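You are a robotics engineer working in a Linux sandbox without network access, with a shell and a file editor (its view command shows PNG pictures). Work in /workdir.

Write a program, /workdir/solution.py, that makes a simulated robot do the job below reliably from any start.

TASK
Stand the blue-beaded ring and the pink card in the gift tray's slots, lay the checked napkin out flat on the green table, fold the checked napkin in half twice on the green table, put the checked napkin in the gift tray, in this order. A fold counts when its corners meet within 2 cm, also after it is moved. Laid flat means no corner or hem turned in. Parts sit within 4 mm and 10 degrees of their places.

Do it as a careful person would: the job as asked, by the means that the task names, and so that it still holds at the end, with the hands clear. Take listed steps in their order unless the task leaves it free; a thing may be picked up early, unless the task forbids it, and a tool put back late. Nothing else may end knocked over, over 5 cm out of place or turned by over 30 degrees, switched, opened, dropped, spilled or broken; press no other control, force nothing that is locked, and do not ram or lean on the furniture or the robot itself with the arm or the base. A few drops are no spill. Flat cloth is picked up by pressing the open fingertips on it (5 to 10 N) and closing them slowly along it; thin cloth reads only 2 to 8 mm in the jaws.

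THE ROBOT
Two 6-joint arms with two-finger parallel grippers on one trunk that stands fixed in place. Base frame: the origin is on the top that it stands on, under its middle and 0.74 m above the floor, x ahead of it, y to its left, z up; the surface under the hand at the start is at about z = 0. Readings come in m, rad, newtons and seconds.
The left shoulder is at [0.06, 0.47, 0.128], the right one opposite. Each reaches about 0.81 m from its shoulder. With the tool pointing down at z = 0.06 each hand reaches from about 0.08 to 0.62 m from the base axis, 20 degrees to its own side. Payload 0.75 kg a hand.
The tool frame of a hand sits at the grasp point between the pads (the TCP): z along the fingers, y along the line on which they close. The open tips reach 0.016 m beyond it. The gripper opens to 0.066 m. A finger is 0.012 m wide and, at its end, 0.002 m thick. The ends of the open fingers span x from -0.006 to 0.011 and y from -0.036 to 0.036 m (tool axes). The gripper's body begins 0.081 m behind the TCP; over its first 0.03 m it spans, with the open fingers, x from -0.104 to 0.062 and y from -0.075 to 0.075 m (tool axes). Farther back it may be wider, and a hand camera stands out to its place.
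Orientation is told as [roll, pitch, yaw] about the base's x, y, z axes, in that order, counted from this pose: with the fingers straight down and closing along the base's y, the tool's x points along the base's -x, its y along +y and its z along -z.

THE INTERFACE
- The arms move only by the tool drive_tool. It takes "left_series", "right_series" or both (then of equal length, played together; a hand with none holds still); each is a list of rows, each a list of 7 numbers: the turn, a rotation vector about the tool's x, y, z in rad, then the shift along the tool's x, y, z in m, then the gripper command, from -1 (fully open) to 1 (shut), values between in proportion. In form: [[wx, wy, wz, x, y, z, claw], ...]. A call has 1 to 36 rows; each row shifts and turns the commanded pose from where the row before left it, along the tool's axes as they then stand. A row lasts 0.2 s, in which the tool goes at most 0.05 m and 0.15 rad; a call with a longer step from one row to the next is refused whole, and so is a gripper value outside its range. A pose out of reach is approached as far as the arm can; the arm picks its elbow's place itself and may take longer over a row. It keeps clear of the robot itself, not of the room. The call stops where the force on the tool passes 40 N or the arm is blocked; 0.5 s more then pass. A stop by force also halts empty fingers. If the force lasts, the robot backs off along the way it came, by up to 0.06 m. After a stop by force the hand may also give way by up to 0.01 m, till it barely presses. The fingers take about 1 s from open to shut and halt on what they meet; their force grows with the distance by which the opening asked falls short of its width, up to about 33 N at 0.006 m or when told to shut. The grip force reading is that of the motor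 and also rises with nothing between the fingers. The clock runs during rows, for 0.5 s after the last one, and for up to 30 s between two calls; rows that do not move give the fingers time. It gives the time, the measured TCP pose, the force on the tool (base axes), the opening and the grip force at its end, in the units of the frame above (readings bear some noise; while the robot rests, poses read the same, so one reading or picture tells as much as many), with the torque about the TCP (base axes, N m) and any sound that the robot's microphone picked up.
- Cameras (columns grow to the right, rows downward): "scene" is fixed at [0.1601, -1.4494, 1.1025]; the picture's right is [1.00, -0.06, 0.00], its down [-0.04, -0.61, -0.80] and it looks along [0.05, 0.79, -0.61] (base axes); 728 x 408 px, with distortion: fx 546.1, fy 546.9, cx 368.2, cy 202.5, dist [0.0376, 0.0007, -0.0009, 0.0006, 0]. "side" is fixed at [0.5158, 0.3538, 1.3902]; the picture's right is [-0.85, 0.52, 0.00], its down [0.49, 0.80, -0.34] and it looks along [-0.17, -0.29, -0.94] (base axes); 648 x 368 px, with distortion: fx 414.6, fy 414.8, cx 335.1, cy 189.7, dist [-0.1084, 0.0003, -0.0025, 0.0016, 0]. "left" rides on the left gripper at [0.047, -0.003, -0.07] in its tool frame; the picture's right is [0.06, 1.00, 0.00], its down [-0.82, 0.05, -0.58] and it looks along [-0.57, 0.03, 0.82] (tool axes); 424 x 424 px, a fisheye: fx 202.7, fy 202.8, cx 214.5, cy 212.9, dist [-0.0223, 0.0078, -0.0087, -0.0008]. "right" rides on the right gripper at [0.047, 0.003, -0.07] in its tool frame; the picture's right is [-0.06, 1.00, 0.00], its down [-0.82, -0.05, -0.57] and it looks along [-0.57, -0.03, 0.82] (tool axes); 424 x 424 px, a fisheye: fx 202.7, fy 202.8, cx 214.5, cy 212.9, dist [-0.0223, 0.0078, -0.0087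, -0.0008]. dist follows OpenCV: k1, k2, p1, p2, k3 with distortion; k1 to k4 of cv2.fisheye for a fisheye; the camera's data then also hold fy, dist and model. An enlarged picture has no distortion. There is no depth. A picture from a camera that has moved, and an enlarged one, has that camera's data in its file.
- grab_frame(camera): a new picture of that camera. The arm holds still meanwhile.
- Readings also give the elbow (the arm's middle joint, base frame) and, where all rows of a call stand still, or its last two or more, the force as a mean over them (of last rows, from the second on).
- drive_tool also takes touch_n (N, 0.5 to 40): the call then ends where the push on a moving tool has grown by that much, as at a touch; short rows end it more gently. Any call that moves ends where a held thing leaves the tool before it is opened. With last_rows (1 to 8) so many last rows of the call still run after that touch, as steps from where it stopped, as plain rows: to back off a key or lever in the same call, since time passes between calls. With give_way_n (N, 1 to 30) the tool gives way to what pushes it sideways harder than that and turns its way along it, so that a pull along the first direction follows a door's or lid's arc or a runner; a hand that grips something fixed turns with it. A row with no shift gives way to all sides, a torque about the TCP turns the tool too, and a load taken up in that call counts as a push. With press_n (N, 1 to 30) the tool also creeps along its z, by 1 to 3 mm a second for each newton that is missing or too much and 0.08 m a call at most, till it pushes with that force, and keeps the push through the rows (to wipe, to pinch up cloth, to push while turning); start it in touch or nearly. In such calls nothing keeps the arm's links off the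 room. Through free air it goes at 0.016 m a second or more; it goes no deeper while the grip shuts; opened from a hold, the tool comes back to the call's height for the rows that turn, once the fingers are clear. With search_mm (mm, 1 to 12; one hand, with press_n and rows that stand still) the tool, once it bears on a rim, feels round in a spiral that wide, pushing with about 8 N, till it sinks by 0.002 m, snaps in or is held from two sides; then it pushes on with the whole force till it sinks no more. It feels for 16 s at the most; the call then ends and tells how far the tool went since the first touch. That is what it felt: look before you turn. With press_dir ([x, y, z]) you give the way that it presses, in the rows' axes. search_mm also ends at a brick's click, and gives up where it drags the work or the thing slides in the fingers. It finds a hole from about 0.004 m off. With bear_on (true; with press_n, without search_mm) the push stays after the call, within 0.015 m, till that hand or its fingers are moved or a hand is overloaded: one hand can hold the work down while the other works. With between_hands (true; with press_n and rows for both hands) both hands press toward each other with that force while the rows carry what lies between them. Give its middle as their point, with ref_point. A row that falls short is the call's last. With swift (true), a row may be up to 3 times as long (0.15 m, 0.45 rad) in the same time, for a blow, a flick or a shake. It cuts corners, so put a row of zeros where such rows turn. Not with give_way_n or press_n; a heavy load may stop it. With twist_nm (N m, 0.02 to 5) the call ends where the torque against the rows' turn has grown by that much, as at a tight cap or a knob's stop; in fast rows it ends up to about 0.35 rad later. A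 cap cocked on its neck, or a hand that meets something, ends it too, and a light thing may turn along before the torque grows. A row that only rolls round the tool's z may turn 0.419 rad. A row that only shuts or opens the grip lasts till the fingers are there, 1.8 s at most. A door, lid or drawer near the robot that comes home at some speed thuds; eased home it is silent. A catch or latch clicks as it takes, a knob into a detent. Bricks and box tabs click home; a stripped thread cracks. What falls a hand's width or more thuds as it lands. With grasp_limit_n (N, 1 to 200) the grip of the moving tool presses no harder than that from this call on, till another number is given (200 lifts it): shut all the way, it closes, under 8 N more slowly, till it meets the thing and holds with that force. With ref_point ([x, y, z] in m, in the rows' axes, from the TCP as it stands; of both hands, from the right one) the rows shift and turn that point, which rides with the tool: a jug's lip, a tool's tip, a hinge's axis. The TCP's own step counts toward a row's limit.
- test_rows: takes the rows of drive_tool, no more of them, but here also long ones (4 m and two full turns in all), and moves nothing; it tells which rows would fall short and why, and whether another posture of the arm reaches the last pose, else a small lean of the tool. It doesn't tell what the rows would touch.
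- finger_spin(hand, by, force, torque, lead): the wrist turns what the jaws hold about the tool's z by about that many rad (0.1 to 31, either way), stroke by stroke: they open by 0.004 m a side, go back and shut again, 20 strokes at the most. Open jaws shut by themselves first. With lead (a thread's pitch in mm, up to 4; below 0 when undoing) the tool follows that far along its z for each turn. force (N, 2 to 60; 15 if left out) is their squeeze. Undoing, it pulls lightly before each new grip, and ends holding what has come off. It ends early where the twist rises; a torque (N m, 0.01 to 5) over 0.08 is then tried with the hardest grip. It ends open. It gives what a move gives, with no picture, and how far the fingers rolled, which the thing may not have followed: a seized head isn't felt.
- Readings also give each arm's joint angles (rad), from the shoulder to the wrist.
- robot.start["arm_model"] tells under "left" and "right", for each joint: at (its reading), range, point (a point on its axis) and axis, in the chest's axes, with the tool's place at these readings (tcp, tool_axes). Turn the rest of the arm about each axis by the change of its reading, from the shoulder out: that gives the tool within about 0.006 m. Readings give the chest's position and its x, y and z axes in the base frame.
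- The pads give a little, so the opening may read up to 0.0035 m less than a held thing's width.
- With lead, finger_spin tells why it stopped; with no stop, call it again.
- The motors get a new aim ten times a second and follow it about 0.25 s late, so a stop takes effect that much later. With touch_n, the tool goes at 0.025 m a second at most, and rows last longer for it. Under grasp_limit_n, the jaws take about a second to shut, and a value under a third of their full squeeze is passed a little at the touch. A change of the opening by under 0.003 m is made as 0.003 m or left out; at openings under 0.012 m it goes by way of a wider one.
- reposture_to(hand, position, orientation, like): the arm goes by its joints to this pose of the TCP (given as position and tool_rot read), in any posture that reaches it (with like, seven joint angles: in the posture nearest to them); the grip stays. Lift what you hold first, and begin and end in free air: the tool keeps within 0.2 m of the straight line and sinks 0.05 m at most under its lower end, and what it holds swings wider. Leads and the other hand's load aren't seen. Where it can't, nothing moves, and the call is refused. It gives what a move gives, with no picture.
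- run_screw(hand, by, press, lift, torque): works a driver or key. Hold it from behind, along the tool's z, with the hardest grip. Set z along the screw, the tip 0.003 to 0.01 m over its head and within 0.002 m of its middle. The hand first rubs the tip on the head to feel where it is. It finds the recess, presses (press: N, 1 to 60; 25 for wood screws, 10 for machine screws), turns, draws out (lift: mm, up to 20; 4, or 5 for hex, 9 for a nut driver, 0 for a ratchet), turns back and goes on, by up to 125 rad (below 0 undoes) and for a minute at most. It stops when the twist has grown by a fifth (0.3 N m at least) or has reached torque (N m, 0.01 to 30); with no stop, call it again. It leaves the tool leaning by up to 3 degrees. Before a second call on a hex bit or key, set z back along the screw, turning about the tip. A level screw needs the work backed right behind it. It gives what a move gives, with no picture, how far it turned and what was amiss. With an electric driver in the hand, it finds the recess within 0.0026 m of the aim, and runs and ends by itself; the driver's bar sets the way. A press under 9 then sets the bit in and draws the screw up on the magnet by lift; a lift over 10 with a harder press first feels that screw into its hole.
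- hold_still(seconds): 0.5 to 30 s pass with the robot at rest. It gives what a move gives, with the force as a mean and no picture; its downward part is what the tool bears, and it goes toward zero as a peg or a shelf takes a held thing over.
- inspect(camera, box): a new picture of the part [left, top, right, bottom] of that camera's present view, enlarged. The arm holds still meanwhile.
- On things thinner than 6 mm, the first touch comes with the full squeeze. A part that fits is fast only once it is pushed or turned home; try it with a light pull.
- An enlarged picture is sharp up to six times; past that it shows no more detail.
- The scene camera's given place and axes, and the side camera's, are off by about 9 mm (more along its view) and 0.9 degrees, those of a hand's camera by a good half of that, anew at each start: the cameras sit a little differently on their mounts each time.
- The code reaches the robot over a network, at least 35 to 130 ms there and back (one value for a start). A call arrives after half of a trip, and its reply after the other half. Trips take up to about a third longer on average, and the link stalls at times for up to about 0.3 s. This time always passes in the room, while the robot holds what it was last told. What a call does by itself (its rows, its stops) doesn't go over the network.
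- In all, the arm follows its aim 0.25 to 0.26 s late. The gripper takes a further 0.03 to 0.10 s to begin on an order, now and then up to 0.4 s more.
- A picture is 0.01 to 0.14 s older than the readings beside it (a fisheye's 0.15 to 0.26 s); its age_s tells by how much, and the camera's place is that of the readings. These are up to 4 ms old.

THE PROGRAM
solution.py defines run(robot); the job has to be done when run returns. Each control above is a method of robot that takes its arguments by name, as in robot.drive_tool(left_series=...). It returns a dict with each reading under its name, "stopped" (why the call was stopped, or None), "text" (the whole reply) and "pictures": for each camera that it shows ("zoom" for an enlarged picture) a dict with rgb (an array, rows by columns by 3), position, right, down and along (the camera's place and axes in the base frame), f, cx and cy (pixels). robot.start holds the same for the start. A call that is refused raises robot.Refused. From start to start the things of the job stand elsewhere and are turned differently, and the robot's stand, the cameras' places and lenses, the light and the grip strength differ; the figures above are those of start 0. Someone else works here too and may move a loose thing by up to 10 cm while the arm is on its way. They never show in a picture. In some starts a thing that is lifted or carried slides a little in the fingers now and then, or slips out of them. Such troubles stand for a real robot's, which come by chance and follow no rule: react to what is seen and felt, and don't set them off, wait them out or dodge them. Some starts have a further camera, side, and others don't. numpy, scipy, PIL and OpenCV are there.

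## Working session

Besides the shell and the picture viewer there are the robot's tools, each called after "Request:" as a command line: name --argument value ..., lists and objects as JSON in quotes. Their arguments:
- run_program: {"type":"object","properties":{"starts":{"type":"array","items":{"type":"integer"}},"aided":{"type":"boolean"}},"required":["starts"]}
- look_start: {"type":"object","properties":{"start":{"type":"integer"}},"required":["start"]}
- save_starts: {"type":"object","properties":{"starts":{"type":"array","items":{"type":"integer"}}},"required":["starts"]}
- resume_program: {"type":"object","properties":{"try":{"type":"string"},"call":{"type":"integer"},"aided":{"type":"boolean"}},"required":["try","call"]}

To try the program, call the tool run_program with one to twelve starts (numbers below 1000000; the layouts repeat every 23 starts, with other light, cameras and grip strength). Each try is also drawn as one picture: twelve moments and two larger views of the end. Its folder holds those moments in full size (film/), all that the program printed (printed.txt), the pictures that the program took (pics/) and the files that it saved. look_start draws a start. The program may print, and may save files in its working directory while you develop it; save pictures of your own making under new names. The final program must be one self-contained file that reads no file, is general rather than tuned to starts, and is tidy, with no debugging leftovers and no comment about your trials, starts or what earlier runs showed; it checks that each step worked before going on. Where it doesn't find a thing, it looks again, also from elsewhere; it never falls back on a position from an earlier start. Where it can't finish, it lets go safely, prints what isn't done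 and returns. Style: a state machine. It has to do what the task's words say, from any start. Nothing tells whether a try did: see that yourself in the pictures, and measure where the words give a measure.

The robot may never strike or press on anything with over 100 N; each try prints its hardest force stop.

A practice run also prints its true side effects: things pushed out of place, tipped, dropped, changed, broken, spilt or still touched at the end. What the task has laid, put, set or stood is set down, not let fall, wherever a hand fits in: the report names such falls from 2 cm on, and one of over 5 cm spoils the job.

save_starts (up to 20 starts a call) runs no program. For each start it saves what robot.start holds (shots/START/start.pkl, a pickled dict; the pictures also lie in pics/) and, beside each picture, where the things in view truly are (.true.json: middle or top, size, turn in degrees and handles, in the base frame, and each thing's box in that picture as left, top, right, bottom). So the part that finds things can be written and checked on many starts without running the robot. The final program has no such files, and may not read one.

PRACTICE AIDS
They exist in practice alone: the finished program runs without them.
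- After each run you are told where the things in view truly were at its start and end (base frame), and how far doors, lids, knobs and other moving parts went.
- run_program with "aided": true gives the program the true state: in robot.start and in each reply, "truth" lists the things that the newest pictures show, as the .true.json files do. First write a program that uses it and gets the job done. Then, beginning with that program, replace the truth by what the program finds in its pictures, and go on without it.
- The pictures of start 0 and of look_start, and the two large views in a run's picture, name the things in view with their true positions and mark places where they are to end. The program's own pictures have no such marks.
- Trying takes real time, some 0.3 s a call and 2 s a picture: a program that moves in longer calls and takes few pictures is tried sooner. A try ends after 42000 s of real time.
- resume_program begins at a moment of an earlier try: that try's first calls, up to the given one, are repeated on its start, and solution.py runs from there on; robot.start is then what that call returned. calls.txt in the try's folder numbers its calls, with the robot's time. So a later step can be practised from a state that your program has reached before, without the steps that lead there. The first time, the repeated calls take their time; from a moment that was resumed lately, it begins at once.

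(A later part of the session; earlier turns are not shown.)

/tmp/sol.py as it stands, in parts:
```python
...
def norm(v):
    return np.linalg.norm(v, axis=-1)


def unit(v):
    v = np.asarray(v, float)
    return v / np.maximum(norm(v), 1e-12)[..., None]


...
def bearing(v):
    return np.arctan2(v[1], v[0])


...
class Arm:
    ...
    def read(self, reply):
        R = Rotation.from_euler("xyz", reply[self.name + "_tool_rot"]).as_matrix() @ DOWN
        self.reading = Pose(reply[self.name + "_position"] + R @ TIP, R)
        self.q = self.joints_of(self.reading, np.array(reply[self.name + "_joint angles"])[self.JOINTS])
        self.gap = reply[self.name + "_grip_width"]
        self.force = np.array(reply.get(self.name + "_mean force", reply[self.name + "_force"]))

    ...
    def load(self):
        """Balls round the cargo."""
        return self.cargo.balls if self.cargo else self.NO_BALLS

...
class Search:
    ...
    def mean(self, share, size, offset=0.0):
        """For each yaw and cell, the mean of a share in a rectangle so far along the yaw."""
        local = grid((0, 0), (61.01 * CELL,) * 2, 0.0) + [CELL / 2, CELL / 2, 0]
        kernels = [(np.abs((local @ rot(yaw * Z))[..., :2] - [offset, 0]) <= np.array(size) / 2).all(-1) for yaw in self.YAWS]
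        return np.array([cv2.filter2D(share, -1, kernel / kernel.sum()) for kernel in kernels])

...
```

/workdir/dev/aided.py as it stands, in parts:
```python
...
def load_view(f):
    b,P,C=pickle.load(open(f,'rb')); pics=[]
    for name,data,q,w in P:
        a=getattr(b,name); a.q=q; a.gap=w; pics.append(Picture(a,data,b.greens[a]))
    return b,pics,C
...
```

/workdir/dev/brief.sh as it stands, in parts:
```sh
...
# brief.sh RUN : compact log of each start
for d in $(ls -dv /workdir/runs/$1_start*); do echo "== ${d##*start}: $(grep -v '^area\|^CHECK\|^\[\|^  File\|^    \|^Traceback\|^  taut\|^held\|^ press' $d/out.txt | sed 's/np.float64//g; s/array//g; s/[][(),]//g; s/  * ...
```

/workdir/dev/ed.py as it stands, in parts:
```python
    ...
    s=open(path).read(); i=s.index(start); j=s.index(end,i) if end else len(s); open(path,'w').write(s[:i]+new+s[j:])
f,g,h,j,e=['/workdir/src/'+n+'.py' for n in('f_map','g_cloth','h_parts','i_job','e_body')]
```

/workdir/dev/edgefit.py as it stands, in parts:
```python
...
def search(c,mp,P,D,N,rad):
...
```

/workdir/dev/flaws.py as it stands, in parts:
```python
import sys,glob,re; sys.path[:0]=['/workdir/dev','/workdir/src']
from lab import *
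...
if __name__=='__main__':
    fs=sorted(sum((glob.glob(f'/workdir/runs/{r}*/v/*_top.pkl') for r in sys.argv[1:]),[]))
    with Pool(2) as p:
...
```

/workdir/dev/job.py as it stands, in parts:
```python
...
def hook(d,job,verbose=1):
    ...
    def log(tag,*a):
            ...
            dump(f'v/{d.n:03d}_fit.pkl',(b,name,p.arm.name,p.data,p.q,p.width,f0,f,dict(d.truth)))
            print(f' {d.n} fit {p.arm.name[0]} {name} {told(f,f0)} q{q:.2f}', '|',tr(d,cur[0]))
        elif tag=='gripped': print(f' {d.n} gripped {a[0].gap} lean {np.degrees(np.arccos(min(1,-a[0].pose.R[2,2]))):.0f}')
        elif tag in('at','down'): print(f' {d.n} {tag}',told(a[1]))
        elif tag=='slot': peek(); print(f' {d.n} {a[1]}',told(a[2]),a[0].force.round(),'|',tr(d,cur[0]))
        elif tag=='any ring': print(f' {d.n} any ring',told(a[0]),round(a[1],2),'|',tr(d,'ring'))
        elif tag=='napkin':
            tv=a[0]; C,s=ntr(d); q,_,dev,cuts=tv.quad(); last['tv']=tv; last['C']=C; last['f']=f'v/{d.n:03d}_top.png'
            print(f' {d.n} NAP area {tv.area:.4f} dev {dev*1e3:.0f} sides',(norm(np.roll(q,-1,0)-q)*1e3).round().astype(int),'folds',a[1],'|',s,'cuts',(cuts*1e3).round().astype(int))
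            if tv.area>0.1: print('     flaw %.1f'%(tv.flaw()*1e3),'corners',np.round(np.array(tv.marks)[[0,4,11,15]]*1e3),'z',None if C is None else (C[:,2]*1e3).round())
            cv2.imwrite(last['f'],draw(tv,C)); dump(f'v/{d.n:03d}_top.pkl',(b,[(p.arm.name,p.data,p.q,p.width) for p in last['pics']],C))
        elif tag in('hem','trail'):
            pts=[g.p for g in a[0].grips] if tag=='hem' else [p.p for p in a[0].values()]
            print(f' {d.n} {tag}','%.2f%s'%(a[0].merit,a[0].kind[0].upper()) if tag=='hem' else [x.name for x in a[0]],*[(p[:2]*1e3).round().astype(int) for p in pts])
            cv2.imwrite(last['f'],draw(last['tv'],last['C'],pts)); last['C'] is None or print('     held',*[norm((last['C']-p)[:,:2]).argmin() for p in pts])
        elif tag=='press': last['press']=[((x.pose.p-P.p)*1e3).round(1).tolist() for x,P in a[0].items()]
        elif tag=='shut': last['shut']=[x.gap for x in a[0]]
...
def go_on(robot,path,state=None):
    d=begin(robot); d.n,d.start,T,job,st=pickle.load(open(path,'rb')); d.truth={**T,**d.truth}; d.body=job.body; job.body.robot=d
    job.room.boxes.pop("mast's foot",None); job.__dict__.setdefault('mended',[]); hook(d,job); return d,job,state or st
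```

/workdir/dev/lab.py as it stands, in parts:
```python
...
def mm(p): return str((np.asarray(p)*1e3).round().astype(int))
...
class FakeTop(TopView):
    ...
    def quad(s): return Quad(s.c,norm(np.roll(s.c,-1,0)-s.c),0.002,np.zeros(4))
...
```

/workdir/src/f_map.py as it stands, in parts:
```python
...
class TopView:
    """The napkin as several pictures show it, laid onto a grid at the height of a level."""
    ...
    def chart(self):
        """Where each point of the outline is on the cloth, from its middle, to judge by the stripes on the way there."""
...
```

```bash
cd /workdir; for s in 85 86 87 88 89 90; do echo "#### $s"; grep -v "fit \| at \[\|gripped\|pinch \[\|span\|held\|hover\|slid\|home \[\|sounded\|centre\|== inspect\|== flatten\|down \[" runs/108_start$s/out.txt | sed 's/\[real [0-9]*\] //' | awk '/NAP/{printf "%s",substr($0,1,150); n=1; next} /flaw /{printf " %s", $0; next} /hem |trail /{if(n){printf " -> %s %s\n",$2,$3; n=0; next}} {if(n){print ""; n=0}; print substr($0,1,220)}' | sed 's/  */ /g; s/NAP area//; s/sides//; s/folds//; s/cuts \[[^]]*\]//' ; done | head -330
```

```text
#### 85
variant {'quick': 1}
0 t0 == survey
 calibrated [-0.0124 0.736 0.6261 0.089 0.6192] [ 0.3219 -0.3335 -0.0127] 0.1987876562987932
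26 t34 == ring
41 t70 == ring
65 t102 == card
card: no way through [[0.18, 0.43, 0.01]]
 at plan:140<follow:148<nudge_stand:387<card:124
72 t120 == card
card: no way through [[0.18, 0.43, 0.01]]
 at plan:140<follow:148<nudge_stand:387<card:124
86 t142 == card
card: no way through [[0.18, 0.43, 0.01]]
 at plan:140<follow:148<nudge_stand:387<card:124
100 t165 == card
card: no way through [[0.18, 0.43, 0.01]]
 at plan:140<follow:148<nudge_stand:387<card:124
114 t188 == card
card: no way through [[0.18, 0.43, 0.01]]
 at plan:140<follow:148<nudge_stand:387<card:124
128 t209 == card
card: no way through [[0.18, 0.43, 0.01]]
 at plan:140<follow:148<nudge_stand:387<card:124
142 t232 == card
card: no way through [[0.18, 0.43, 0.01]]
 at plan:140<follow:148<nudge_stand:387<card:124
156 t254 == card
card: no way through [[0.18, 0.43, 0.01]]
 at plan:140<follow:148<nudge_stand:387<card:124
170 t277 == card
card: no way through [[0.18, 0.43, 0.01]]
 at plan:140<follow:148<nudge_stand:387<card:124
184 t301 == card
card: no way through [[0.18, 0.43, 0.01]]
 at plan:140<follow:148<nudge_stand:387<card:124
RIGID FAILED 1
 201  0.0277 dev 27  [209 191 95 265]  (None, None) | open 0.24 top 66  -> trail ['left']
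 217  0.0400 dev 30  [154 421 202 184]  (None, None) | open 0.34 top 36  -> trail ['left']
flatten: a pinch came up empty
 at lift:131<pinch:162<flatten:194
 at withdraw:186
while letting go: the hands can't be raised
 228  0.0401 dev 30  [326 500 209 56]  (None, None) | open 0.34 top 36  -> trail ['left']
flatten: a pinch came up empty
 at lift:131<pinch:162<flatten:194
 239  0.0395 dev 22  [187 429 201 153]  (None, None) | open 0.34 top 31  -> trail ['left']
 256  0.0367 dev 34  [120 409 194 221]  (None, None) | open 0.31 top 37  -> trail ['left']
 272  0.0562 dev 26  [277 136 364 267]  (None, None) | open 0.47 top 44  -> hem 0.57A
 293  0.0553 dev 27  [106 458 302 240]  (None, None) | open 0.46 top 35  -> hem 1.53A
 309  0.0999 dev 8  [332 306 332 299]  (None, None) | open 0.84 top 35  -> hem 2.88H
 328  0.1138 dev 21  [343 348 342 324]  (None, None) | open 0.95 top 22  flaw 29.9 corners [30. 2. 2. 4.] z [ 1. 7. 3. 12.] -> hem 2.76H
 345  0.1133 dev 17  [335 352 350 317]  (None, None) | open 0.95 top 29  flaw 31.9 corners [32. -3. 9. 4.] z [ 1. 5. 1. 19.] -> hem 2.73H
 363  0.1161 dev 10  [338 343 345 338]  (0, None) | open 0.98 top 20  flaw 7.8 corners [6. 0. 0. 8.] z [ 3. 3. 2. 20.] -> hem 2.45H
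 381  0.1139 dev 5  [339 334 338 338]  (0, None) | open 0.96 top 15  flaw 9.3 corners [ 9. -0. -0. 9.] z [ 1. 3. 2. 15.] -> hem 2.68H
 399  0.1101 dev 22  [329 312 335 348]  (None, None) | open 0.92 top 25  flaw 22.7 corners [15. 5. 20. -3.] z [ 1. 1. 15. 15.] -> hem 2.57H
 417  0.1158 dev 8  [334 337 351 340]  (0, None) | open 0.98 top 14  flaw 18.7 corners [19. -2. -2. 9.] z [ 1. 6. 10. 9.] -> hem 3.14H
 435  0.1184 dev 3  [342 347 340 345]  (0, 0) | open 0.98 top 10  flaw 1.8 corners [ 1. -5. -5. 1.] z [ 1. 3. 5. 10.]
435 t916 == first_fold
 451  0.0608 dev 3  [345 171 356 177]  (None, None) | open 0.52 top 17 pairs 24 24 [ 402 -152 1] [ 380 -143 1] [367 187 4] [ -> trail ['left']
 467  0.0392 dev 10  [102 286 164 351]  (None, None) | open 0.35 top 37  -> hem 2.67H
 484  0.0646 dev 16  [344 206 296 209]  (None, None) | open 0.55 top 26  -> hem 2.01H
 505  0.1053 dev 16  [344 262 353 360]  (None, None) | open 0.89 top 26  flaw 52.7 corners [ 4. 4. 4. 53.] z [ 7. 1. 8. 12.] -> hem 2.25H
 523  0.1137 dev 7  [349 335 328 340]  (0, None) | open 0.95 top 19  flaw 8.3 corners [6. 8. 6. 6.] z [ 6. 10. 1. 16.] -> hem 2.59H
 541  0.1035 dev 14  [300 347 302 337]  (None, None) | open 0.87 top 28  flaw 46.5 corners [24. 5. 28. 9.] z [ 8. 10. 7. 11.] -> hem 2.34H
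 558  0.1165 dev 3  [334 342 342 348]  (0, None) | open 0.99 top 17  flaw 6.8 corners [7. 5. 4. 7.] z [ 8. 14. 2. 17.]
Not done: lay the napkin out flat; fold the napkin twice; put the napkin in the tray.
END 1192 calls 559 ring [ 452 -270 51] y-90 t0 card [180 417 38] y-123 t2 stand [181 416 13] y-123 t0 block [210 275 15] y-90 t0 open 0.99 top 17
#### 86
variant {'quick': 1}
0 t0 == survey
 calibrated [-0.0043 0.7473 0.6262 0.0757 0.6208] [ 0.3358 -0.3318 -0.0013] 0.22289572052509388
26 t33 == ring
42 t70 == ring
68 t104 == card
83 t128 == card
111 t169 == check_card
113 t173 == stand_back
128 t200 == clear_table
149 t236 == clear_table
 159  0.0278 dev 35  [ 93 163 228 240]  (None, None) | open 0.24 top 65  -> trail ['left']
 176  0.0448 dev 1000  [194 152 256 408]  (None, None) | open 0.39 top 41  -> hem 1.06A
 193  0.0309 dev 19  [137 275 204 149]  (None, None) | open 0.27 top 42  -> trail ['left']
 210  0.0420 dev 31  [183 395 194 257]  (None, None) | open 0.36 top 37  -> hem 1.16A
 227  0.0485 dev 22  [165 209 372 245]  (None, None) | open 0.41 top 48  -> hem 1.82H
 246  0.0639 dev 7  [327 181 329 210]  (None, None) | open 0.53 top 29  -> hem 2.85H
 266  0.1173 dev 3  [345 334 343 347]  (0, 0) | open 0.99 top 9  flaw 3.0 corners [-2. 1. 1. -2.] z [5. 1. 2. 1.]
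266 t506 == first_fold
 282  0.0584 dev 4  [341 172 344 167]  (1, 1) | open 0.50 top 18 pairs 5 8 [ 386 -167 6] [ 380 -170 1] [382 170 1] [381 175 
282 t537 == place_napkin
 292  0.0569 dev 4  [171 335 161 348]  (1, 1) | open 0.50 top 18 pairs 4 6 [ 234 -162 5] [ 229 -161 1] [510 17 1] [514 19 
292 t556 == to_edge
299 t575 == second_fold
 302  0.0540 dev 10  [187 332 158 295]  (None, 1) | open 0.49 top 17 pairs 4 7 [ -88 -251 6] [ -90 -248 0] [ 237 -177 1] [ 
 page 0.1 1 0.1 0.0238
 309 cloth clasped [ -57 -168 36] 0.0019 | [ -83 -231 12] [ 237 -177 1] [ 241 -176 1] [ -91 -218 3]
 311 cloth turned [ 202 -109 14] 0.0019 | [ 238 -161 2] [ 239 -179 1] [ 242 -176 1] [ 234 -171 14]
 316  0.0300 dev 2  [175 170 175 172]  (2, 2) | open 0.26 top 33 worst 18 [ 234 -173 12] [ 238 -161 2] [ 239 -179 1] [ 241 -
 flap tip [-4. -4.] bad 0.101 at 0.39
316 t608 == place_napkin
 328  0.0300 dev 2  [174 171 172 175]  (2, 2) | open 0.27 top 33 worst 8 [384 106 6] [382 111 2] [389 109 1] [387 112 1] cut
 flap tip [-3. -0.] bad 0.102 at 0.56
328 t630 == stow_napkin
 tray [ 0.3363 -0.3303 -0.0016] 0.65625
 page [[0.1, -0.2, -1.0, 0.1], [0.6, -0.2, -0.8, 0.2], [-0.1, 0.8, -0.6, -1.0]]
 344 cloth clasped [272 -13 48] 0.0022 [319 -19 33] 0.0028 | [376 119 2] [382 117 1] [379 120 1] [379 113 8]
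 349 cloth drawn [ 312 -391 26] 0.0031 | [ 371 -243 9] [ 380 -239 6] [ 379 -238 6] [ 374 -252 12]
 354  0.0273 dev 3  [175 158 161 171]  (2, 2) | open 0.26 top 27 worst 18 [ 374 -254 12] [ 371 -244 9] [ 380 -239 6] [ 379 -
 flap tip [4. 4.] bad 0.043 at 0.31
354 t682 == block_back
All done.
END 712 calls 371 ring [ 452 -270 56] y-90 t10 card [ 452 -389 43] y-90 t0 stand [264 423 13] y-82 t0 block [315 166 15] y-102 t0 open 0.26 top 27 worst 18 [ 374 -254 12] [ 371 -244 9] [ 380 -239 6] [ 379 -
#### 87
variant {'quick': 1}
0 t0 == survey
 calibrated [-0.0095 0.7445 0.5806 0.0793 0.6662] [ 0.3304 -0.3785 -0.0118] 0.21887214929334448
26 t34 == ring
ring: no way through [[0.11, 0.34, 0.05]]
 at plan:140<follow:148<take:250<bring:325<<genexpr>:105<ring:105
32 t58 == ring
56 t99 == ring
80 t131 == card
101 t169 == card
128 t211 == check_card
130 t215 == stand_back
144 t249 == clear_table
164 t279 == clear_table
 174  0.0325 dev 24  [212 184 109 251]  (None, None) | open 0.29 top 63  -> trail ['left']
 192  0.0486 dev 17  [210 383 107 379]  (None, None) | open 0.41 top 39  -> hem 1.33A
 at play:125<work_jaws:171<nip:154<pinch:161<spread:414<flatten:188
 209  0.0454 dev 27  [212 214 737 443]  (None, None) | open 0.40 top 37  -> hem 1.09A
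 226  0.0652 dev 18  [167 262 266 405]  (None, None) | open 0.55 top 26  -> hem 1.71A
 242  0.0972 dev 12  [322 277 337 317]  (None, None) | open 0.81 top 37  -> hem 2.42H
flatten: a pinch came up empty
 at lift:131<pinch:162<spread:414<flatten:188
 261  0.0939 dev 15  [281 290 355 319]  (None, None) | open 0.79 top 35  -> hem 1.55H
 277  0.1071 dev 8  [332 342 350 295]  (None, None) | open 0.91 top 27  flaw 27.7 corners [28. 19. 6. 7.] z [3. 2. 1. 1.] -> hem 3.01H
 295  0.1163 dev 7  [347 338 342 337]  (0, 0) | open 0.99 top 14  flaw 7.8 corners [ 8. -2. -2. 8.] z [ 3. 1. 1. 13.] -> hem 2.71H
 313  0.1141 dev 15  [332 350 349 326]  (None, None) | open 0.95 top 29  flaw 28.1 corners [28. -1. 7. 3.] z [ 3. 1. 1. 20.] -> hem 2.75H
 330  0.1142 dev 7  [337 344 347 334]  (None, None) | open 0.99 top 21  flaw 35.5 corners [35. 3. 3. 7.] z [ 3. 1. 3. 20.] -> hem 2.84H
 349  0.1177 dev 3  [344 346 335 347]  (0, 0) | open 1.00 top 12  flaw 3.8 corners [2. 0. 0. 2.] z [ 2. 12. 3. 11.]
349 t686 == first_fold
 365  0.0598 dev 2  [344 174 342 174]  (1, 1) | open 0.51 top 17 pairs 12 13 [ 391 -171 5] [ 380 -170 1] [383 167 11] [378 17
365 t716 == place_napkin
 376  0.0582 dev 4  [173 336 166 348]  (1, 1) | open 0.51 top 17 pairs 10 13 [ 230 -171 5] [ 227 -162 1] [515 0 11] [518 
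376 t736 == to_edge
384 t760 == second_fold
 387  0.0537 dev 3  [173 338 165 301]  (None, 1) | open 0.51 top 16 pairs 9 13 [ -90 -280 2] [ -89 -271 0] [ 241 -200 11] [ 
 page 0.1 1 0.1 0.0186
 394 cloth clasped [ -55 -188 38] 0.0020 | [ 247 -194 1] [ -84 -238 5] [ -84 -259 18] [ 241 -200 11]
 396 cloth turned [ 201 -131 15] 0.0020 | [ 248 -194 1] [ 232 -193 19] [ 248 -186 3] [ 246 -201 3]
 401  0.0301 dev 2  [176 175 170 172]  (2, None) | open 0.26 top 17 worst 24 [ 231 -201 16] [ 249 -196 2] [ 248 -194 1] [ 24
 flap tip [-11. 2.] bad 0.029 at 0.44
 401 trail ['left'] [ 77 -91]
 at play:125<run:144<follow:148<move:151<lift:128<pinch:162<flatten:194
 414  0.0298 dev 3  [171 174 177 167]  (2, None) | open 0.26 top 16 worst 21 [ 224 -202 11] [ 243 -199 5] [ 239 -203 4] [ 24
 flap tip [-13. -4.] bad 0.047 at 0.50
 414 trail ['left'] [191 -61]
 431  0.0353 dev 15  [151 204 227 365]  (None, None) | open 0.30 top 40  -> hem 0.92A
 at play:125<work_jaws:171<nip:154<pinch:161<spread:414<flatten:188
 445  0.0342 dev 15  [157 205 212 357]  (None, None) | open 0.30 top 38  -> hem 0.92A
 461  0.0377 dev 15  [140 226 182 365]  (None, None) | open 0.32 top 37  -> hem 0.69H
 481  0.0636 dev 19  [161 330 272 302]  (None, None) | open 0.54 top 48  -> trail ['left']
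 495  0.0382 dev 20  [185 180 235 518]  (None, None) | open 0.34 top 38  -> hem 1.17H
 513  0.0598 dev 13  [151 244 328 295]  (None, None) | open 0.51 top 40  -> hem 1.42H
 531  0.0805 dev 13  [287 231 357 278]  (None, None) | open 0.69 top 41  -> hem 2.15H
 550  0.0993 dev 27  [321 283 356 300]  (None, None) | open 0.84 top 24  -> hem 2.37H
 568  0.1106 dev 19  [316 333 348 343]  (None, None) | open 0.93 top 26  flaw 31.5 corners [31. 5. 12. 6.] z [1. 1. 3. 1.]
Not done: lay the napkin out flat; fold the napkin twice; put the napkin in the tray.
END 1201 calls 591 ring [ 451 -319 51] y-90 t0 card [ 450 -440 43] y90 t0 stand [234 382 13] y-79 t0 block [211 226 16] y-89 t1 open 0.93 top 26
#### 88
variant {'quick': 1}
0 t0 == survey
 calibrated [-0.0085 0.746 0.6319 0.0813 0.6194] [ 0.3318 -0.3324 -0.006 ] 0.23346494104797727
26 t33 == ring
50 t80 == card
65 t104 == card
93 t146 == check_card
95 t149 == stand_back
114 t179 == clear_table
134 t209 == clear_table
 143  0.0373 dev 37  [203 132 263 220]  (None, None) | open 0.22 top 68  -> trail ['left']
flatten: a pinch came up empty
 at lift:131<pinch:162<flatten:194
 155  0.0264 dev 20  [105 205 145 225]  (None, None) | open 0.23 top 68  -> trail ['left']
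flatten: a pinch came up empty
 at lift:131<pinch:162<flatten:194
 166  0.0394 dev 43  [216 174 246 178]  (None, None) | open 0.25 top 60  -> trail ['left']
flatten: a pinch came up empty
 at lift:131<pinch:162<flatten:194
 177  0.0399 dev 42  [220 176 247 178]  (None, None) | open 0.25 top 60  -> trail ['left']
 194  0.0284 dev 21  [136 359 205 210]  (None, None) | open 0.25 top 55  -> hem 0.87A
 215  0.0464 dev 1000  [476 281 47 264]  (None, None) | open 0.39 top 43  -> hem 1.23A
 at play:125<work_jaws:171<nip:154<pinch:161<spread:414<flatten:188
 228  0.0468 dev 27  [463 150 172 332]  (None, None) | open 0.40 top 43  -> hem 1.18H
 246  0.0544 dev 29  [454 260 140 219]  (None, None) | open 0.45 top 34  -> trail ['left']
 263  0.0618 dev 16  [259 337 131 404]  (None, None) | open 0.51 top 37  -> hem 1.27A
 at play:125<work_jaws:171<nip:154<pinch:161<spread:414<flatten:188
 278  0.0601 dev 14  [253 326 136 397]  (None, None) | open 0.51 top 36  -> hem 0.80A
 297  0.0868 dev 11  [336 228 334 311]  (None, None) | open 0.71 top 35  -> hem 2.15A
 314  0.1038 dev 14  [302 331 307 348]  (None, None) | open 0.86 top 29  flaw 29.4 corners [20. 18. -0. 5.] z [1. 1. 1. 3.] -> hem 3.04H
 332  0.1166 dev 6  [339 344 342 340]  (0, 0) | open 0.97 top 9  flaw 3.2 corners [ 3. -1. -1. 3.] z [1. 1. 1. 5.]
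332 t640 == first_fold
 348  0.0592 dev 4  [168 347 176 340]  (1, 1) | open 0.50 top 17 pairs 11 18 [ 349 -186 1] [ 360 -189 1] [390 152 10] [372 15
348 t671 == place_napkin
 358  0.0578 dev 4  [167 340 171 342]  (1, 1) | open 0.49 top 20 pairs 10 18 [ 216 -149 1] [ 219 -159 1] [513 8 10] [505 2
358 t691 == to_edge
365 t710 == second_fold
 368  0.0546 dev 14  [184 334 163 293]  (None, 1) | open 0.50 top 17 pairs 11 17 [ -99 -238 -4] [ -99 -249 -4] [ 237 -189 10] 
 page 0.1 1 0.1 0.024
 375 cloth clasped [ -62 -162 37] 0.0020 | [ 235 -172 7] [ -96 -214 7] [ -92 -236 16] [ 237 -189 10]
 377 cloth turned [ 201 -124 12] 0.0020 | [ 236 -172 7] [ 234 -183 8] [ 242 -194 9] [ 239 -189 6]
 382  0.0304 dev 4  [176 174 174 173]  (2, None) | open 0.26 top 24 worst 24 [ 231 -187 3] [ 236 -173 1] [ 241 -196 1] [ 23
 flap tip [-11. -7.] bad 0.136 at 0.56
 382 trail ['left'] [ 75 -72]
 399  0.0222 dev 8  [186 176 116 190]  (None, None) | open 0.19 top 48 pairs 26 43 [478 102 2] [457 74 1] [439 153 15] [458 11 -> hem 0.94A
 at play:125<work_jaws:171<nip:154<pinch:161<spread:414<flatten:188
 413  0.0221 dev 1000  [183 220 102 139]  (None, None) | open 0.19 top 47 pairs 25 38 [489 105 2] [474 70 1] [452 143 17] [468 -> hem 0.56A
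 441  0.0300 dev 19  [107 315 138 203]  (None, None) | open 0.25 top 29  -> hem 0.50H
 464  0.0682 dev 21  [295 269 172 349]  (None, None) | open 0.57 top 45  -> trail ['left']
 478  0.0466 dev 26  [192 406 118 414]  (None, None) | open 0.40 top 34  -> hem 1.17H
 496  0.0722 dev 24  [204 483 346 188]  (None, None) | open 0.60 top 31  -> hem 1.95H
 514  0.1029 dev 15  [335 358 330 275]  (None, None) | open 0.86 top 25  flaw 53.3 corners [53. 44. -2. 9.] z [16. 18. 5. 1.] -> hem 2.63H
 532  0.1116 dev 11  [347 356 335 309]  (None, None) | open 0.93 top 22  flaw 29.3 corners [26. -4. -4. 12.] z [12. 13. 1. 1.] -> hem 2.49H
 550  0.1148 dev 4  [336 340 348 337]  (None, None) | open 0.97 top 27  flaw 37.1 corners [37. 3. 3. -2.] z [ 1. 10. 1. 1.] -> hem 3.05H
 567  0.1176 dev 4  [344 349 339 339]  (0, 0) | open 0.99 top 10  flaw 2.5 corners [ 2. -1. -1. 2.] z [ 1. 10. 1. 1.]
567 t1134 == first_fold
 583  0.0603 dev 2  [349 173 344 174]  (1, 1) | open 0.50 top 17 pairs 6 11 [ 378 -167 6] [ 389 -169 6] [387 172 3] [382 174
583 t1164 == place_napkin
 593  0.0589 dev 4  [173 337 172 344]  (1, 1) | open 0.51 top 16 pairs 6 12 [ 224 -155 9] [ 220 -144 8] [516 11 4] [515 16
593 t1182 == to_edge
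600 t1201 == second_fold
 603  0.0559 dev 15  [188 335 170 290]  (None, 1) | open 0.50 top 12 pairs 6 11 [ -96 -241 -3] [ -95 -252 -4] [ 239 -185 4] [
 page 0.1 1 0.1 0.0236
 610 cloth clasped [ -63 -168 36] 0.0020 | [ -89 -224 32] [ 240 -180 1] [ 239 -185 3] [ -88 -236 25]
 612 cloth turned [ 199 -116 13] 0.0020 | [ 230 -166 23] [ 240 -180 1] [ 238 -184 2] [ 235 -176 21]
 617  0.0309 dev 4  [175 174 181 172]  (2, 2) | open 0.26 top 15 worst 16 [ 240 -179 8] [ 230 -172 6] [ 240 -180 1] [ 238 -
 flap tip [ -2. -12.] bad 0.011 at 0.43
Not done: lay the napkin out flat; fold the napkin twice; put the napkin in the tray.
END 1270 calls 641 ring [ 454 -268 51] y-90 t0 card [ 454 -389 43] y-90 t0 stand [216 324 13] y-57 t0 block [322 155 15] y-90 t0 open 0.26 top 15 worst 16 [ 240 -179 8] [ 230 -172 6] [ 240 -180 1] [ 238 -1
#### 89
variant {'quick': 1}
0 t0 == survey
 calibrated [-0.0008 0.7445 0.632 0.0847 0.6213] [ 0.3329 -0.3303 0.0023] 0.22986916348907235
26 t35 == ring
42 t70 == ring
66 t107 == card
79 t138 == card
92 t161 == card
105 t189 == card
132 t232 == check_card
134 t236 == stand_back
149 t270 == clear_table
169 t302 == clear_table
 179  0.0322 dev 22  [188 223 252 110]  (None, None) | open 0.26 top 74  -> trail ['left']
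 196  0.0291 dev 44  [168 266 138 281]  (None, None) | open 0.25 top 47  -> trail ['left']
 213  0.0387 dev 27  [235 373 91 305]  (None, None) | open 0.32 top 44  -> trail ['left']
 230  0.0441 dev 49  [343 540 109 180]  (None, None) | open 0.38 top 38  -> hem 1.86H
 253  0.0495 dev 28  [139 291 553 220]  (None, None) | open 0.43 top 25  -> hem 2.38H
 271  0.1177 dev 4  [342 336 347 347]  (0, None) | open 0.97 top 8  flaw 13.4 corners [ 3. -4. -4. 13.] z [1. 4. 4. 1.] -> hem 2.79H
 288  0.1169 dev 4  [342 344 348 333]  (0, None) | open 0.97 top 10  flaw 12.7 corners [-1. 1. 13. -1.] z [2. 5. 2. 1.] -> hem 2.64H
 306  0.1142 dev 17  [326 345 349 337]  (None, None) | open 0.95 top 21  flaw 38.3 corners [38. -2. -2. 4.] z [1. 1. 1. 1.] -> hem 2.86H
 324  0.1186 dev 5  [344 344 343 346]  (0, 0) | open 0.99 top 21  flaw 4.5 corners [ 4. -3. -3. -0.] z [ 1. 21. 3. 1.]
324 t660 == first_fold
 340  0.0601 dev 3  [351 171 345 173]  (1, None) | open 0.49 top 17 pairs 8 36 [ 378 -139 10] [ 389 -172 1] [382 168 1] [390 
340 t692 == place_napkin
 350  0.0587 dev 3  [172 338 172 345]  (1, None) | open 0.50 top 17 pairs 9 34 [ 249 -135 10] [ 226 -159 1] [511 15 1] [515 
350 t711 == to_edge
357 t731 == second_fold
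 360  0.0565 dev 19  [191 339 167 290]  (None, None) | open 0.49 top 15 pairs 8 35 [ -64 -240 7] [ -94 -256 -1] [ 237 -181 1
 page 0.1 1 0.1 0.0218
 367 cloth clasped [ -64 -169 37] 0.0020 | [ -89 -230 3] [ -70 -232 7] [ 237 -181 1] [ 237 -189 1]
 369 cloth turned [ 202 -115 15] 0.0022 | [ 248 -178 15] [ 226 -183 18] [ 238 -182 1] [ 239 -189 1]
 374  0.0309 dev 4  [179 179 177 170]  (2, 2) | open 0.26 top 28 worst 20 [ 229 -181 16] [ 248 -178 12] [ 238 -182 1] [ 238 -
 flap tip [ 7. -9.] bad 0.054 at -0.12
 374 trail ['left'] [ 71 -74]
flatten: a pinch came up empty
 at lift:131<pinch:162<flatten:194
 385  0.0301 dev 4  [171 182 179 162]  (2, None) | open 0.26 top 25 worst 23 [ 219 -183 16] [ 242 -182 12] [ 233 -185 1] [ 23
 flap tip [ -1. -14.] bad 0.048 at 0.34
 385 trail ['left'] [ 94 -178]
 402  0.0415 dev 32  [185 189 279 357]  (None, None) | open 0.35 top 42  -> hem 0.76A
 421  0.0581 dev 23  [254 151 269 339]  (None, None) | open 0.49 top 36  -> hem 1.35A
 437  0.0923 dev 11  [261 320 338 309]  (None, None) | open 0.77 top 33  -> hem 2.28A
 454  0.1076 dev 13  [345 323 345 299]  (None, None) | open 0.88 top 33  flaw 36.5 corners [12. -1. -1. 31.] z [3. 2. 1. 1.] -> hem 2.55H
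 475  0.1042 dev 9  [322 309 350 313]  (None, None) | open 0.87 top 25  flaw 35.1 corners [19. 30. 12. 30.] z [1. 7. 1. 1.] -> hem 2.32H
 493  0.1025 dev 4  [295 343 315 339]  (None, None) | open 0.86 top 24  flaw 54.6 corners [55. 33. -0. 12.] z [7. 1. 1. 1.] -> hem 2.35H
flatten: a pinch came up empty
 at lift:131<pinch:162<spread:414<flatten:188
 512  0.0974 dev 8  [303 298 312 356]  (None, None) | open 0.81 top 28  -> hem 1.95H
 530  0.0895 dev 7  [283 341 246 344]  (None, None) | open 0.75 top 29  -> hem 2.44H
 547  0.0884 dev 8  [278 316 261 345]  (None, None) | open 0.74 top 22  -> hem 2.59H
 565  0.1014 dev 9  [296 342 308 338]  (None, None) | open 0.85 top 16  flaw 37.0 corners [32. 37. 7. 23.] z [3. 1. 1. 1.]
Not done: lay the napkin out flat; fold the napkin twice; put the napkin in the tray.
END 1226 calls 588 ring [ 453 -270 51] y90 t0 card [ 453 -391 43] y90 t0 stand [203 367 13] y-139 t0 block [258 214 16] y-117 t1 open 0.85 top 16
#### 90
variant {'quick': 1}
0 t0 == survey
 calibrated [0.0104 0.7364 0.6302 0.0842 0.62 ] [ 0.3314 -0.3269 0.0117] 0.19803758155962153
26 t34 == ring
44 t73 == ring
ring: the ring is not where it was
 at take:248<slot_in:487<ring:103
46 t78 == ring
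 50 any ring [165.5 -49.2 -0.9] [ 14.4 90.8 139.2] 0.61 | ring [179 -18 18] y-19 t67
67 t111 == ring
91 t145 == card
111 t186 == card
card: no way through [[0.22, 0.48, 0.02]]
 at plan:140<follow:148<take:250<bring:325<card:123
117 t200 == card
card: no way through [[0.22, 0.47, 0.01]]
 at plan:140<follow:148<take:250<bring:325<card:123
130 t226 == card
card: no way through [[0.22, 0.47, 0.01]]
 at plan:140<follow:148<take:250<bring:325<card:123
143 t252 == card
card: no way through [[0.22, 0.48, 0.02]]
 at plan:140<follow:148<take:250<bring:325<card:123
156 t278 == card
card: no way through [[0.22, 0.47, 0.01]]
 at plan:140<follow:148<take:250<bring:325<card:123
169 t302 == card
card: no way through [[0.22, 0.48, 0.02]]
 at plan:140<follow:148<take:250<bring:325<card:123
182 t328 == card
card: no way through [[0.22, 0.48, 0.02]]
 at plan:140<follow:148<take:250<bring:325<card:123
195 t354 == card
card: no way through [[0.22, 0.48, 0.02]]
```

```bash
cd /workdir && grep -h -B2 "at play" runs/108_start*/out.txt | cut -c1-260 | head -40; sed -n '/== first_fold/,$p' runs/108_start86/out.txt | grep -v "^ *[0-9]* fit" | cut -c1-200 | tail -32; grep -n "ring \[" runs/108_start86/out.txt | tail -4 | cut -c1-200; tail -40 runs/108_start90/out.txt | cut -c1-150 | grep -v "pinch\|span\|held"
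```

```text
   !! 198 ['stopped in row 3 (left hand): the held thing left the tool; the commanded pose is now the measured one']
flatten: stopped in row 3 (left hand): the held thing left the tool; the commanded pose is now the measured one
   at play:125<work_jaws:171<nip:154<pinch:161<spread:414<flatten:188
--
   !! 408 ['stopped in row 4 (left hand): the held thing left the tool; the commanded pose is now the measured one']
flatten: stopped in row 4 (left hand): the held thing left the tool; the commanded pose is now the measured one
   at play:125<run:144<follow:148<move:151<lift:128<pinch:162<flatten:194
--
   !! 437 ['stopped in row 4 (left hand): the held thing left the tool; the commanded pose is now the measured one']
flatten: stopped in row 4 (left hand): the held thing left the tool; the commanded pose is now the measured one
   at play:125<work_jaws:171<nip:154<pinch:161<spread:414<flatten:188
--
   !! 220 ['stopped in row 5 (left hand): the held thing left the tool; the commanded pose is now the measured one']
flatten: stopped in row 5 (left hand): the held thing left the tool; the commanded pose is now the measured one
   at play:125<work_jaws:171<nip:154<pinch:161<spread:414<flatten:188
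--
   !! 268 ['stopped in row 5 (left hand): the held thing left the tool; the commanded pose is now the measured one']
flatten: stopped in row 5 (left hand): the held thing left the tool; the commanded pose is now the measured one
   at play:125<work_jaws:171<nip:154<pinch:161<spread:414<flatten:188
--
   !! 405 ['stopped in row 4 (left hand): the held thing left the tool; the commanded pose is now the measured one']
flatten: stopped in row 4 (left hand): the held thing left the tool; the commanded pose is now the measured one
   at play:125<work_jaws:171<nip:154<pinch:161<spread:414<flatten:188
--
   !! 487 ['stopped in row 4 (right hand): the held thing left the tool; the commanded pose is now the measured one']
flatten: stopped in row 4 (right hand): the held thing left the tool; the commanded pose is now the measured one
   at play:125<work_jaws:171<nip:154<pinch:161<spread:414<flatten:188
 282 NAP area 0.0584 dev 4 sides [341 172 344 167] folds (1, 1) | open 0.50 top 18 pairs 5 8 [ 386 -167    6] [ 380 -170    1] [382 170   1] [381 175   1] cuts [2 1 6 6]
[real 2845] 282 t537 == place_napkin
[real 2965] 289 t552 == inspect_napkin
 292 NAP area 0.0569 dev 4 sides [171 335 161 348] folds (1, 1) | open 0.50 top 18 pairs 4 6 [ 234 -162    5] [ 229 -161    1] [510  17   1] [514  19   1] cuts [3 2 5 1]
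[real 2981] 292 t556 == to_edge
[real 3101] 299 t575 == second_fold
 302 NAP area 0.0540 dev 10 sides [187 332 158 295] folds (None, 1) | open 0.49 top 17 pairs 4 7 [ -88 -251    6] [ -90 -248    0] [ 237 -177    1] [ 241 -176    1] cuts [1 2 5 1]
  page 0.1 1 0.1 0.0238
 309 cloth clasped [ -57 -168   36] 0.0019 | [ -83 -231   12] [ 237 -177    1] [ 241 -176    1] [ -91 -218    3]
 311 cloth turned [ 202 -109   14] 0.0019 | [ 238 -161    2] [ 239 -179    1] [ 242 -176    1] [ 234 -171   14]
[real 3264] 313 t604 == inspect_napkin
 316 NAP area 0.0300 dev 2 sides [175 170 175 172] folds (2, 2) | open 0.26 top 33 worst 18 [ 234 -173   12] [ 238 -161    2] [ 239 -179    1] [ 241 -176    1] cuts [4 5 4 4]
     flap tip [-4. -4.] bad 0.101 at 0.39
[real 3278] 316 t608 == place_napkin
[real 3384] 325 t627 == inspect_napkin
 328 NAP area 0.0300 dev 2 sides [174 171 172 175] folds (2, 2) | open 0.27 top 33 worst 8 [384 106   6] [382 111   2] [389 109   1] [387 112   1] cuts [5 5 4 5]
     flap tip [-3. -0.] bad 0.102 at 0.56
[real 3396] 328 t630 == stow_napkin
  tray [ 0.3363 -0.3303 -0.0016] 0.65625
  page [[0.1, -0.2, -1.0, 0.1], [0.6, -0.2, -0.8, 0.2], [-0.1, 0.8, -0.6, -1.0]]
 339 pinch [[-0.3, 0.4, -1.3]] [0.0022] [0.0019]
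 344 cloth clasped [272 -13  48] 0.0022 [319 -19  33] 0.0028 | [376 119   2] [382 117   1] [379 120   1] [379 113   8]
 349 cloth drawn [ 312 -391   26] 0.0031 | [ 371 -243    9] [ 380 -239    6] [ 379 -238    6] [ 374 -252   12]
[real 3692] 351 t677 == inspect_napkin
 354 NAP area 0.0273 dev 3 sides [175 158 161 171] folds (2, 2) | open 0.26 top 27 worst 18 [ 374 -254   12] [ 371 -244    9] [ 380 -239    6] [ 379 -238    6] cuts [14  4  3  2]
     flap tip [4. 4.] bad 0.043 at 0.31
[real 3709] 354 t682 == block_back
 359 at [-0.5  0.3 -0.6] [ 0.1  0.2 -0.1]
 360 gripped 0.0366 lean 5
 367 down [322.3 164.5  -0.8] [-0.1 -0.1 77.9]
All done.
END 712 calls 371 ring [ 452 -270   56] y-90 t10 card [ 452 -389   43] y-90 t0 stand [264 423  13] y-82 t0 block [315 166  15] y-102 t0 open 0.26 top 27 worst 18 [ 374 -254   12] [ 371 -244    9] [ 38
24: 62 home [39.9  1.4 18.9] [ 0.6 -0.  -0.3] [-6. -4.  4.] | ring [ 453 -269   62] y-91 t2
25: 64 fit r ring [ 4.8  2.7 -0.5] [ 0.9 -9.7  0.4] q0.78 | ring [ 452 -272   56] y-90 t10
27: 68 fit r ring [-2.  -0.8  5. ] [-0.   7.5 -0.1] q0.84 | ring [ 452 -272   56] y-90 t10
152:END 712 calls 371 ring [ 452 -270   56] y-90 t10 card [ 452 -389   43] y-90 t0 stand [264 423  13] y-82 t0 block [315 166  15] y-102 t0 open 0.26 top 27 worst 18 [ 374 -254   12] [ 371 -244    9] 
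[real 4816] 476 t984 == inspect_napkin
 482 NAP area 0.0356 dev 20 sides [122 194 226 403] folds (None, None) | open 0.31 top 33 cuts [12  5  9 68]
[real 4834] 482 t991 == flatten
 482 hem 1.67A [562 263] [368  78]
[real 4937] 492 t1009 == inspect_napkin
 498 NAP area 0.0358 dev 23 sides [124 175 270 424] folds (None, None) | open 0.31 top 30 cuts [13  1  3 92]
[real 4958] 498 t1015 == flatten
 498 hem 1.43A [559 267] [378  60]
[real 5279] 510 t1052 == inspect_napkin
 516 NAP area 0.0308 dev 17 sides [380 112 241 170] folds (None, None) | open 0.27 top 37 cuts [56 10 13  3]
[real 5307] 516 t1060 == flatten
 516 hem 1.70H [ 262 -112] [258  89]
[real 5547] 529 t1094 == inspect_napkin
 532 NAP area 0.0512 dev 7 sides [187 198 240 345] folds (None, None) | open 0.43 top 42 cuts [24 17  3 17]
[real 5562] 532 t1099 == flatten
 532 trail ['left'] [366 204]
[real 5758] 543 t1129 == inspect_napkin
 549 NAP area 0.0464 dev 28 sides [339 461 147 218] folds (None, None) | open 0.40 top 46 cuts [  4 111  33  36]
[real 5781] 549 t1136 == flatten
 549 hem 1.12A [360 134] [536 241]
[real 5977] 562 t1170 == inspect_napkin
 565 NAP area 0.0918 dev 11 sides [303 309 324 287] folds (None, None) | open 0.76 top 31 cuts [32  7  2 14]
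Not done: lay the napkin out flat; fold the napkin twice; put the napkin in the tray.
END 1180 calls 566 ring [ 452 -270   51] y-90 t0 card [218 446  38] y-113 t4 stand [216 447  13] y-113 t0 block [210 275  15] y-90 t0 open 0.76 top 31
```

```bash
cd /workdir && cat > /tmp/f1.py <<'E'
import sys,glob,re; sys.path[:0]=['/workdir/dev','/workdir/src']
from lab import *
for run in sorted(glob.glob('/workdir/runs/09[1-9]_*')+glob.glob('/workdir/runs/10*')):
    if not os.path.exists(run+'/out.txt'): continue
    tops=sorted(glob.glob(run+'/v/*_top.pkl')); txt=open(run+'/out.txt').read()
    for n in re.findall(r'(\d+) t\d+ == first_fold',txt):
        k=[i for i,t in enumerate(tops) if int(os.path.basename(t)[:3])==int(n)]
        if not k or k[0]+1>=len(tops): continue
        b,pics,C0=load_view(tops[k[0]]); C1=pickle.load(open(tops[k[0]+1],'rb'))[2]
        b.room.boxes.pop("mast's foot",None); top=TopView(pics,b.room); q=top.quad().corners
        idx=[[i for i in np.argsort(C0[:,0]) if (C0[i,1]>C0[:,1].mean())==side] for side in(False,True)]
        s=''
        for near,far in idx:
            qn,qf=(q[norm((q-C0[i])[:,:2]).argmin()] for i in(near,far))
            ax=unit(qf-qn); ch=top.chart(); 
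            s+=' | far-near %s z %2.0f %2.0f  seen-true %3.0f %3.0f len %.0f'%(mm((C1[far]-C1[near])[:2]),C1[far,2]*1e3,C1[near,2]*1e3,(qn-C0[near])@ax*1e3,(qf-C0[far])@ax*1e3,norm(C0[far]-C0[near])*1e3)
        seg=txt[txt.index(n+' t',txt.index('== first_fold')-30 if 0 else 0):]
        seg=txt[re.search(n+r' t\d+ == first_fold',txt).start():]; m=re.search(r'pinch (.*)',seg)
        print(run[-11:].replace('_start','/'),n,'turn %3.0f'%np.degrees(bearing(C0[idx[0][1]]-C0[idx[0][0]])),s,m and m[1][:42])
E
python /tmp/f1.py 2>&1 | tail -30
```

```text
095/84 108 turn  -4  | far-near [ 3 -3] z  1  1  seen-true   1  -1 len 340 | far-near [ 6 -4] z  3  1  seen-true  -1   3 len 342 [[0.5, 0.1, -2.2], [0.2, -1.1, -2.1]] [0.0
095/94 176 turn  -2  | far-near [10 -3] z  2  1  seen-true  -4   1 len 342 | far-near [ 15 -11] z 16  1  seen-true  -0   4 len 341 [[0.7, -1.4, -1.6], [-0.4, 0.1, -1.5]] [0.
099/83 161 turn  -1  | far-near [1 4] z  1  1  seen-true   2  -1 len 337 | far-near [6 0] z 12  8  seen-true   4   3 len 333 [[0.8, 0.1, -0.8], [-0.3, 0.5, 0.6]] [0.00
099/95 87 turn  -3  | far-near [ 3 -1] z  1  1  seen-true  11  10 len 335 | far-near [2 1] z  3  1  seen-true  10   8 len 346 [[-1.2, 0.6, -2.9], [0.1, -0.1, -0.1]] [0.
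099/98 162 turn   4  | far-near [9 4] z  8  7  seen-true  -1  -5 len 336 | far-near [6 3] z  3  2  seen-true  -3  -4 len 339 [[-1.2, -0.7, -2.4], [0.3, -0.2, -0.5]] [0
103/79 119 turn  -2  | far-near [ 9 -5] z  1  2  seen-true   4   4 len 338 | far-near [ 6 -5] z  1  1  seen-true  -8   2 len 337 [[-0.3, 1.5, -1.8], [-0.3, -0.2, -2.4]] [0
103/83 170 turn  -2  | far-near [-4 -2] z  6  1  seen-true   6  10 len 344 | far-near [-23 -30] z  2  9  seen-true -43  31 len 259 [[-0.0, 0.5, -1.7], [0.5, 0.1, 1.1]] [0.00
103/95 115 turn   4  | far-near [-7 26] z  2  1  seen-true  -8  31 len 304 | far-near [ 3 10] z  2  1  seen-true  10  10 len 345 [[-1.7, 0.8, -3.2], [-0.1, -1.2, -0.7]] [0
108/85 435 turn  -0  | far-near [22 -9] z  1  1  seen-true -13  -6 len 340 | far-near [ 20 -13] z  4  1  seen-true  -7  -2 len 341 [[-0.5, 0.7, -1.6], [-1.7, 0.5, -2.3]] [0.
108/86 266 turn   1  | far-near [6 3] z  6  1  seen-true   6   8 len 343 | far-near [ 1 -5] z  1  1  seen-true   8   7 len 344 [[-0.7, 0.3, -2.0], [-0.2, 0.4, -1.4]] [0.
108/87 349 turn  -1  | far-near [11 -1] z  5  1  seen-true  -6   3 len 336 | far-near [ 5 -7] z 11  1  seen-true   0   9 len 338 [[-1.3, 1.4, -2.9], [-2.0, 0.4, -2.8]] [0.
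108/88 332 turn  -1  | far-near [11 -3] z  1  1  seen-true   1   1 len 340 | far-near [18 -3] z 10  7  seen-true  -3   4 len 335 [[-1.1, 1.4, -2.7], [0.7, -0.4, -0.8]] [0.
108/88 567 turn   0  | far-near [11 -2] z  6  6  seen-true  -6   6 len 337 | far-near [ 5 -2] z  3  1  seen-true  -0   3 len 336 [[-0.4, 0.8, -2.7], [-0.3, -0.3, -0.7]] [0
108/89 324 turn  -4  | far-near [ 11 -33] z  1 10  seen-true  -4   4 len 336 | far-near [ 8 -1] z  1  1  seen-true  -2  -3 len 344 [[-1.2, 1.8, -1.9], [-0.3, 0.3, -0.5]] [0.
108/90 366 turn  -3  | far-near [14 -1] z  1  1  seen-true  -3  -1 len 342 | far-near [ 7 -1] z  1  1  seen-true  -6  -7 len 345 [[-1.1, 1.3, -1.4], [-1.8, -1.2, -1.5]] [0
```

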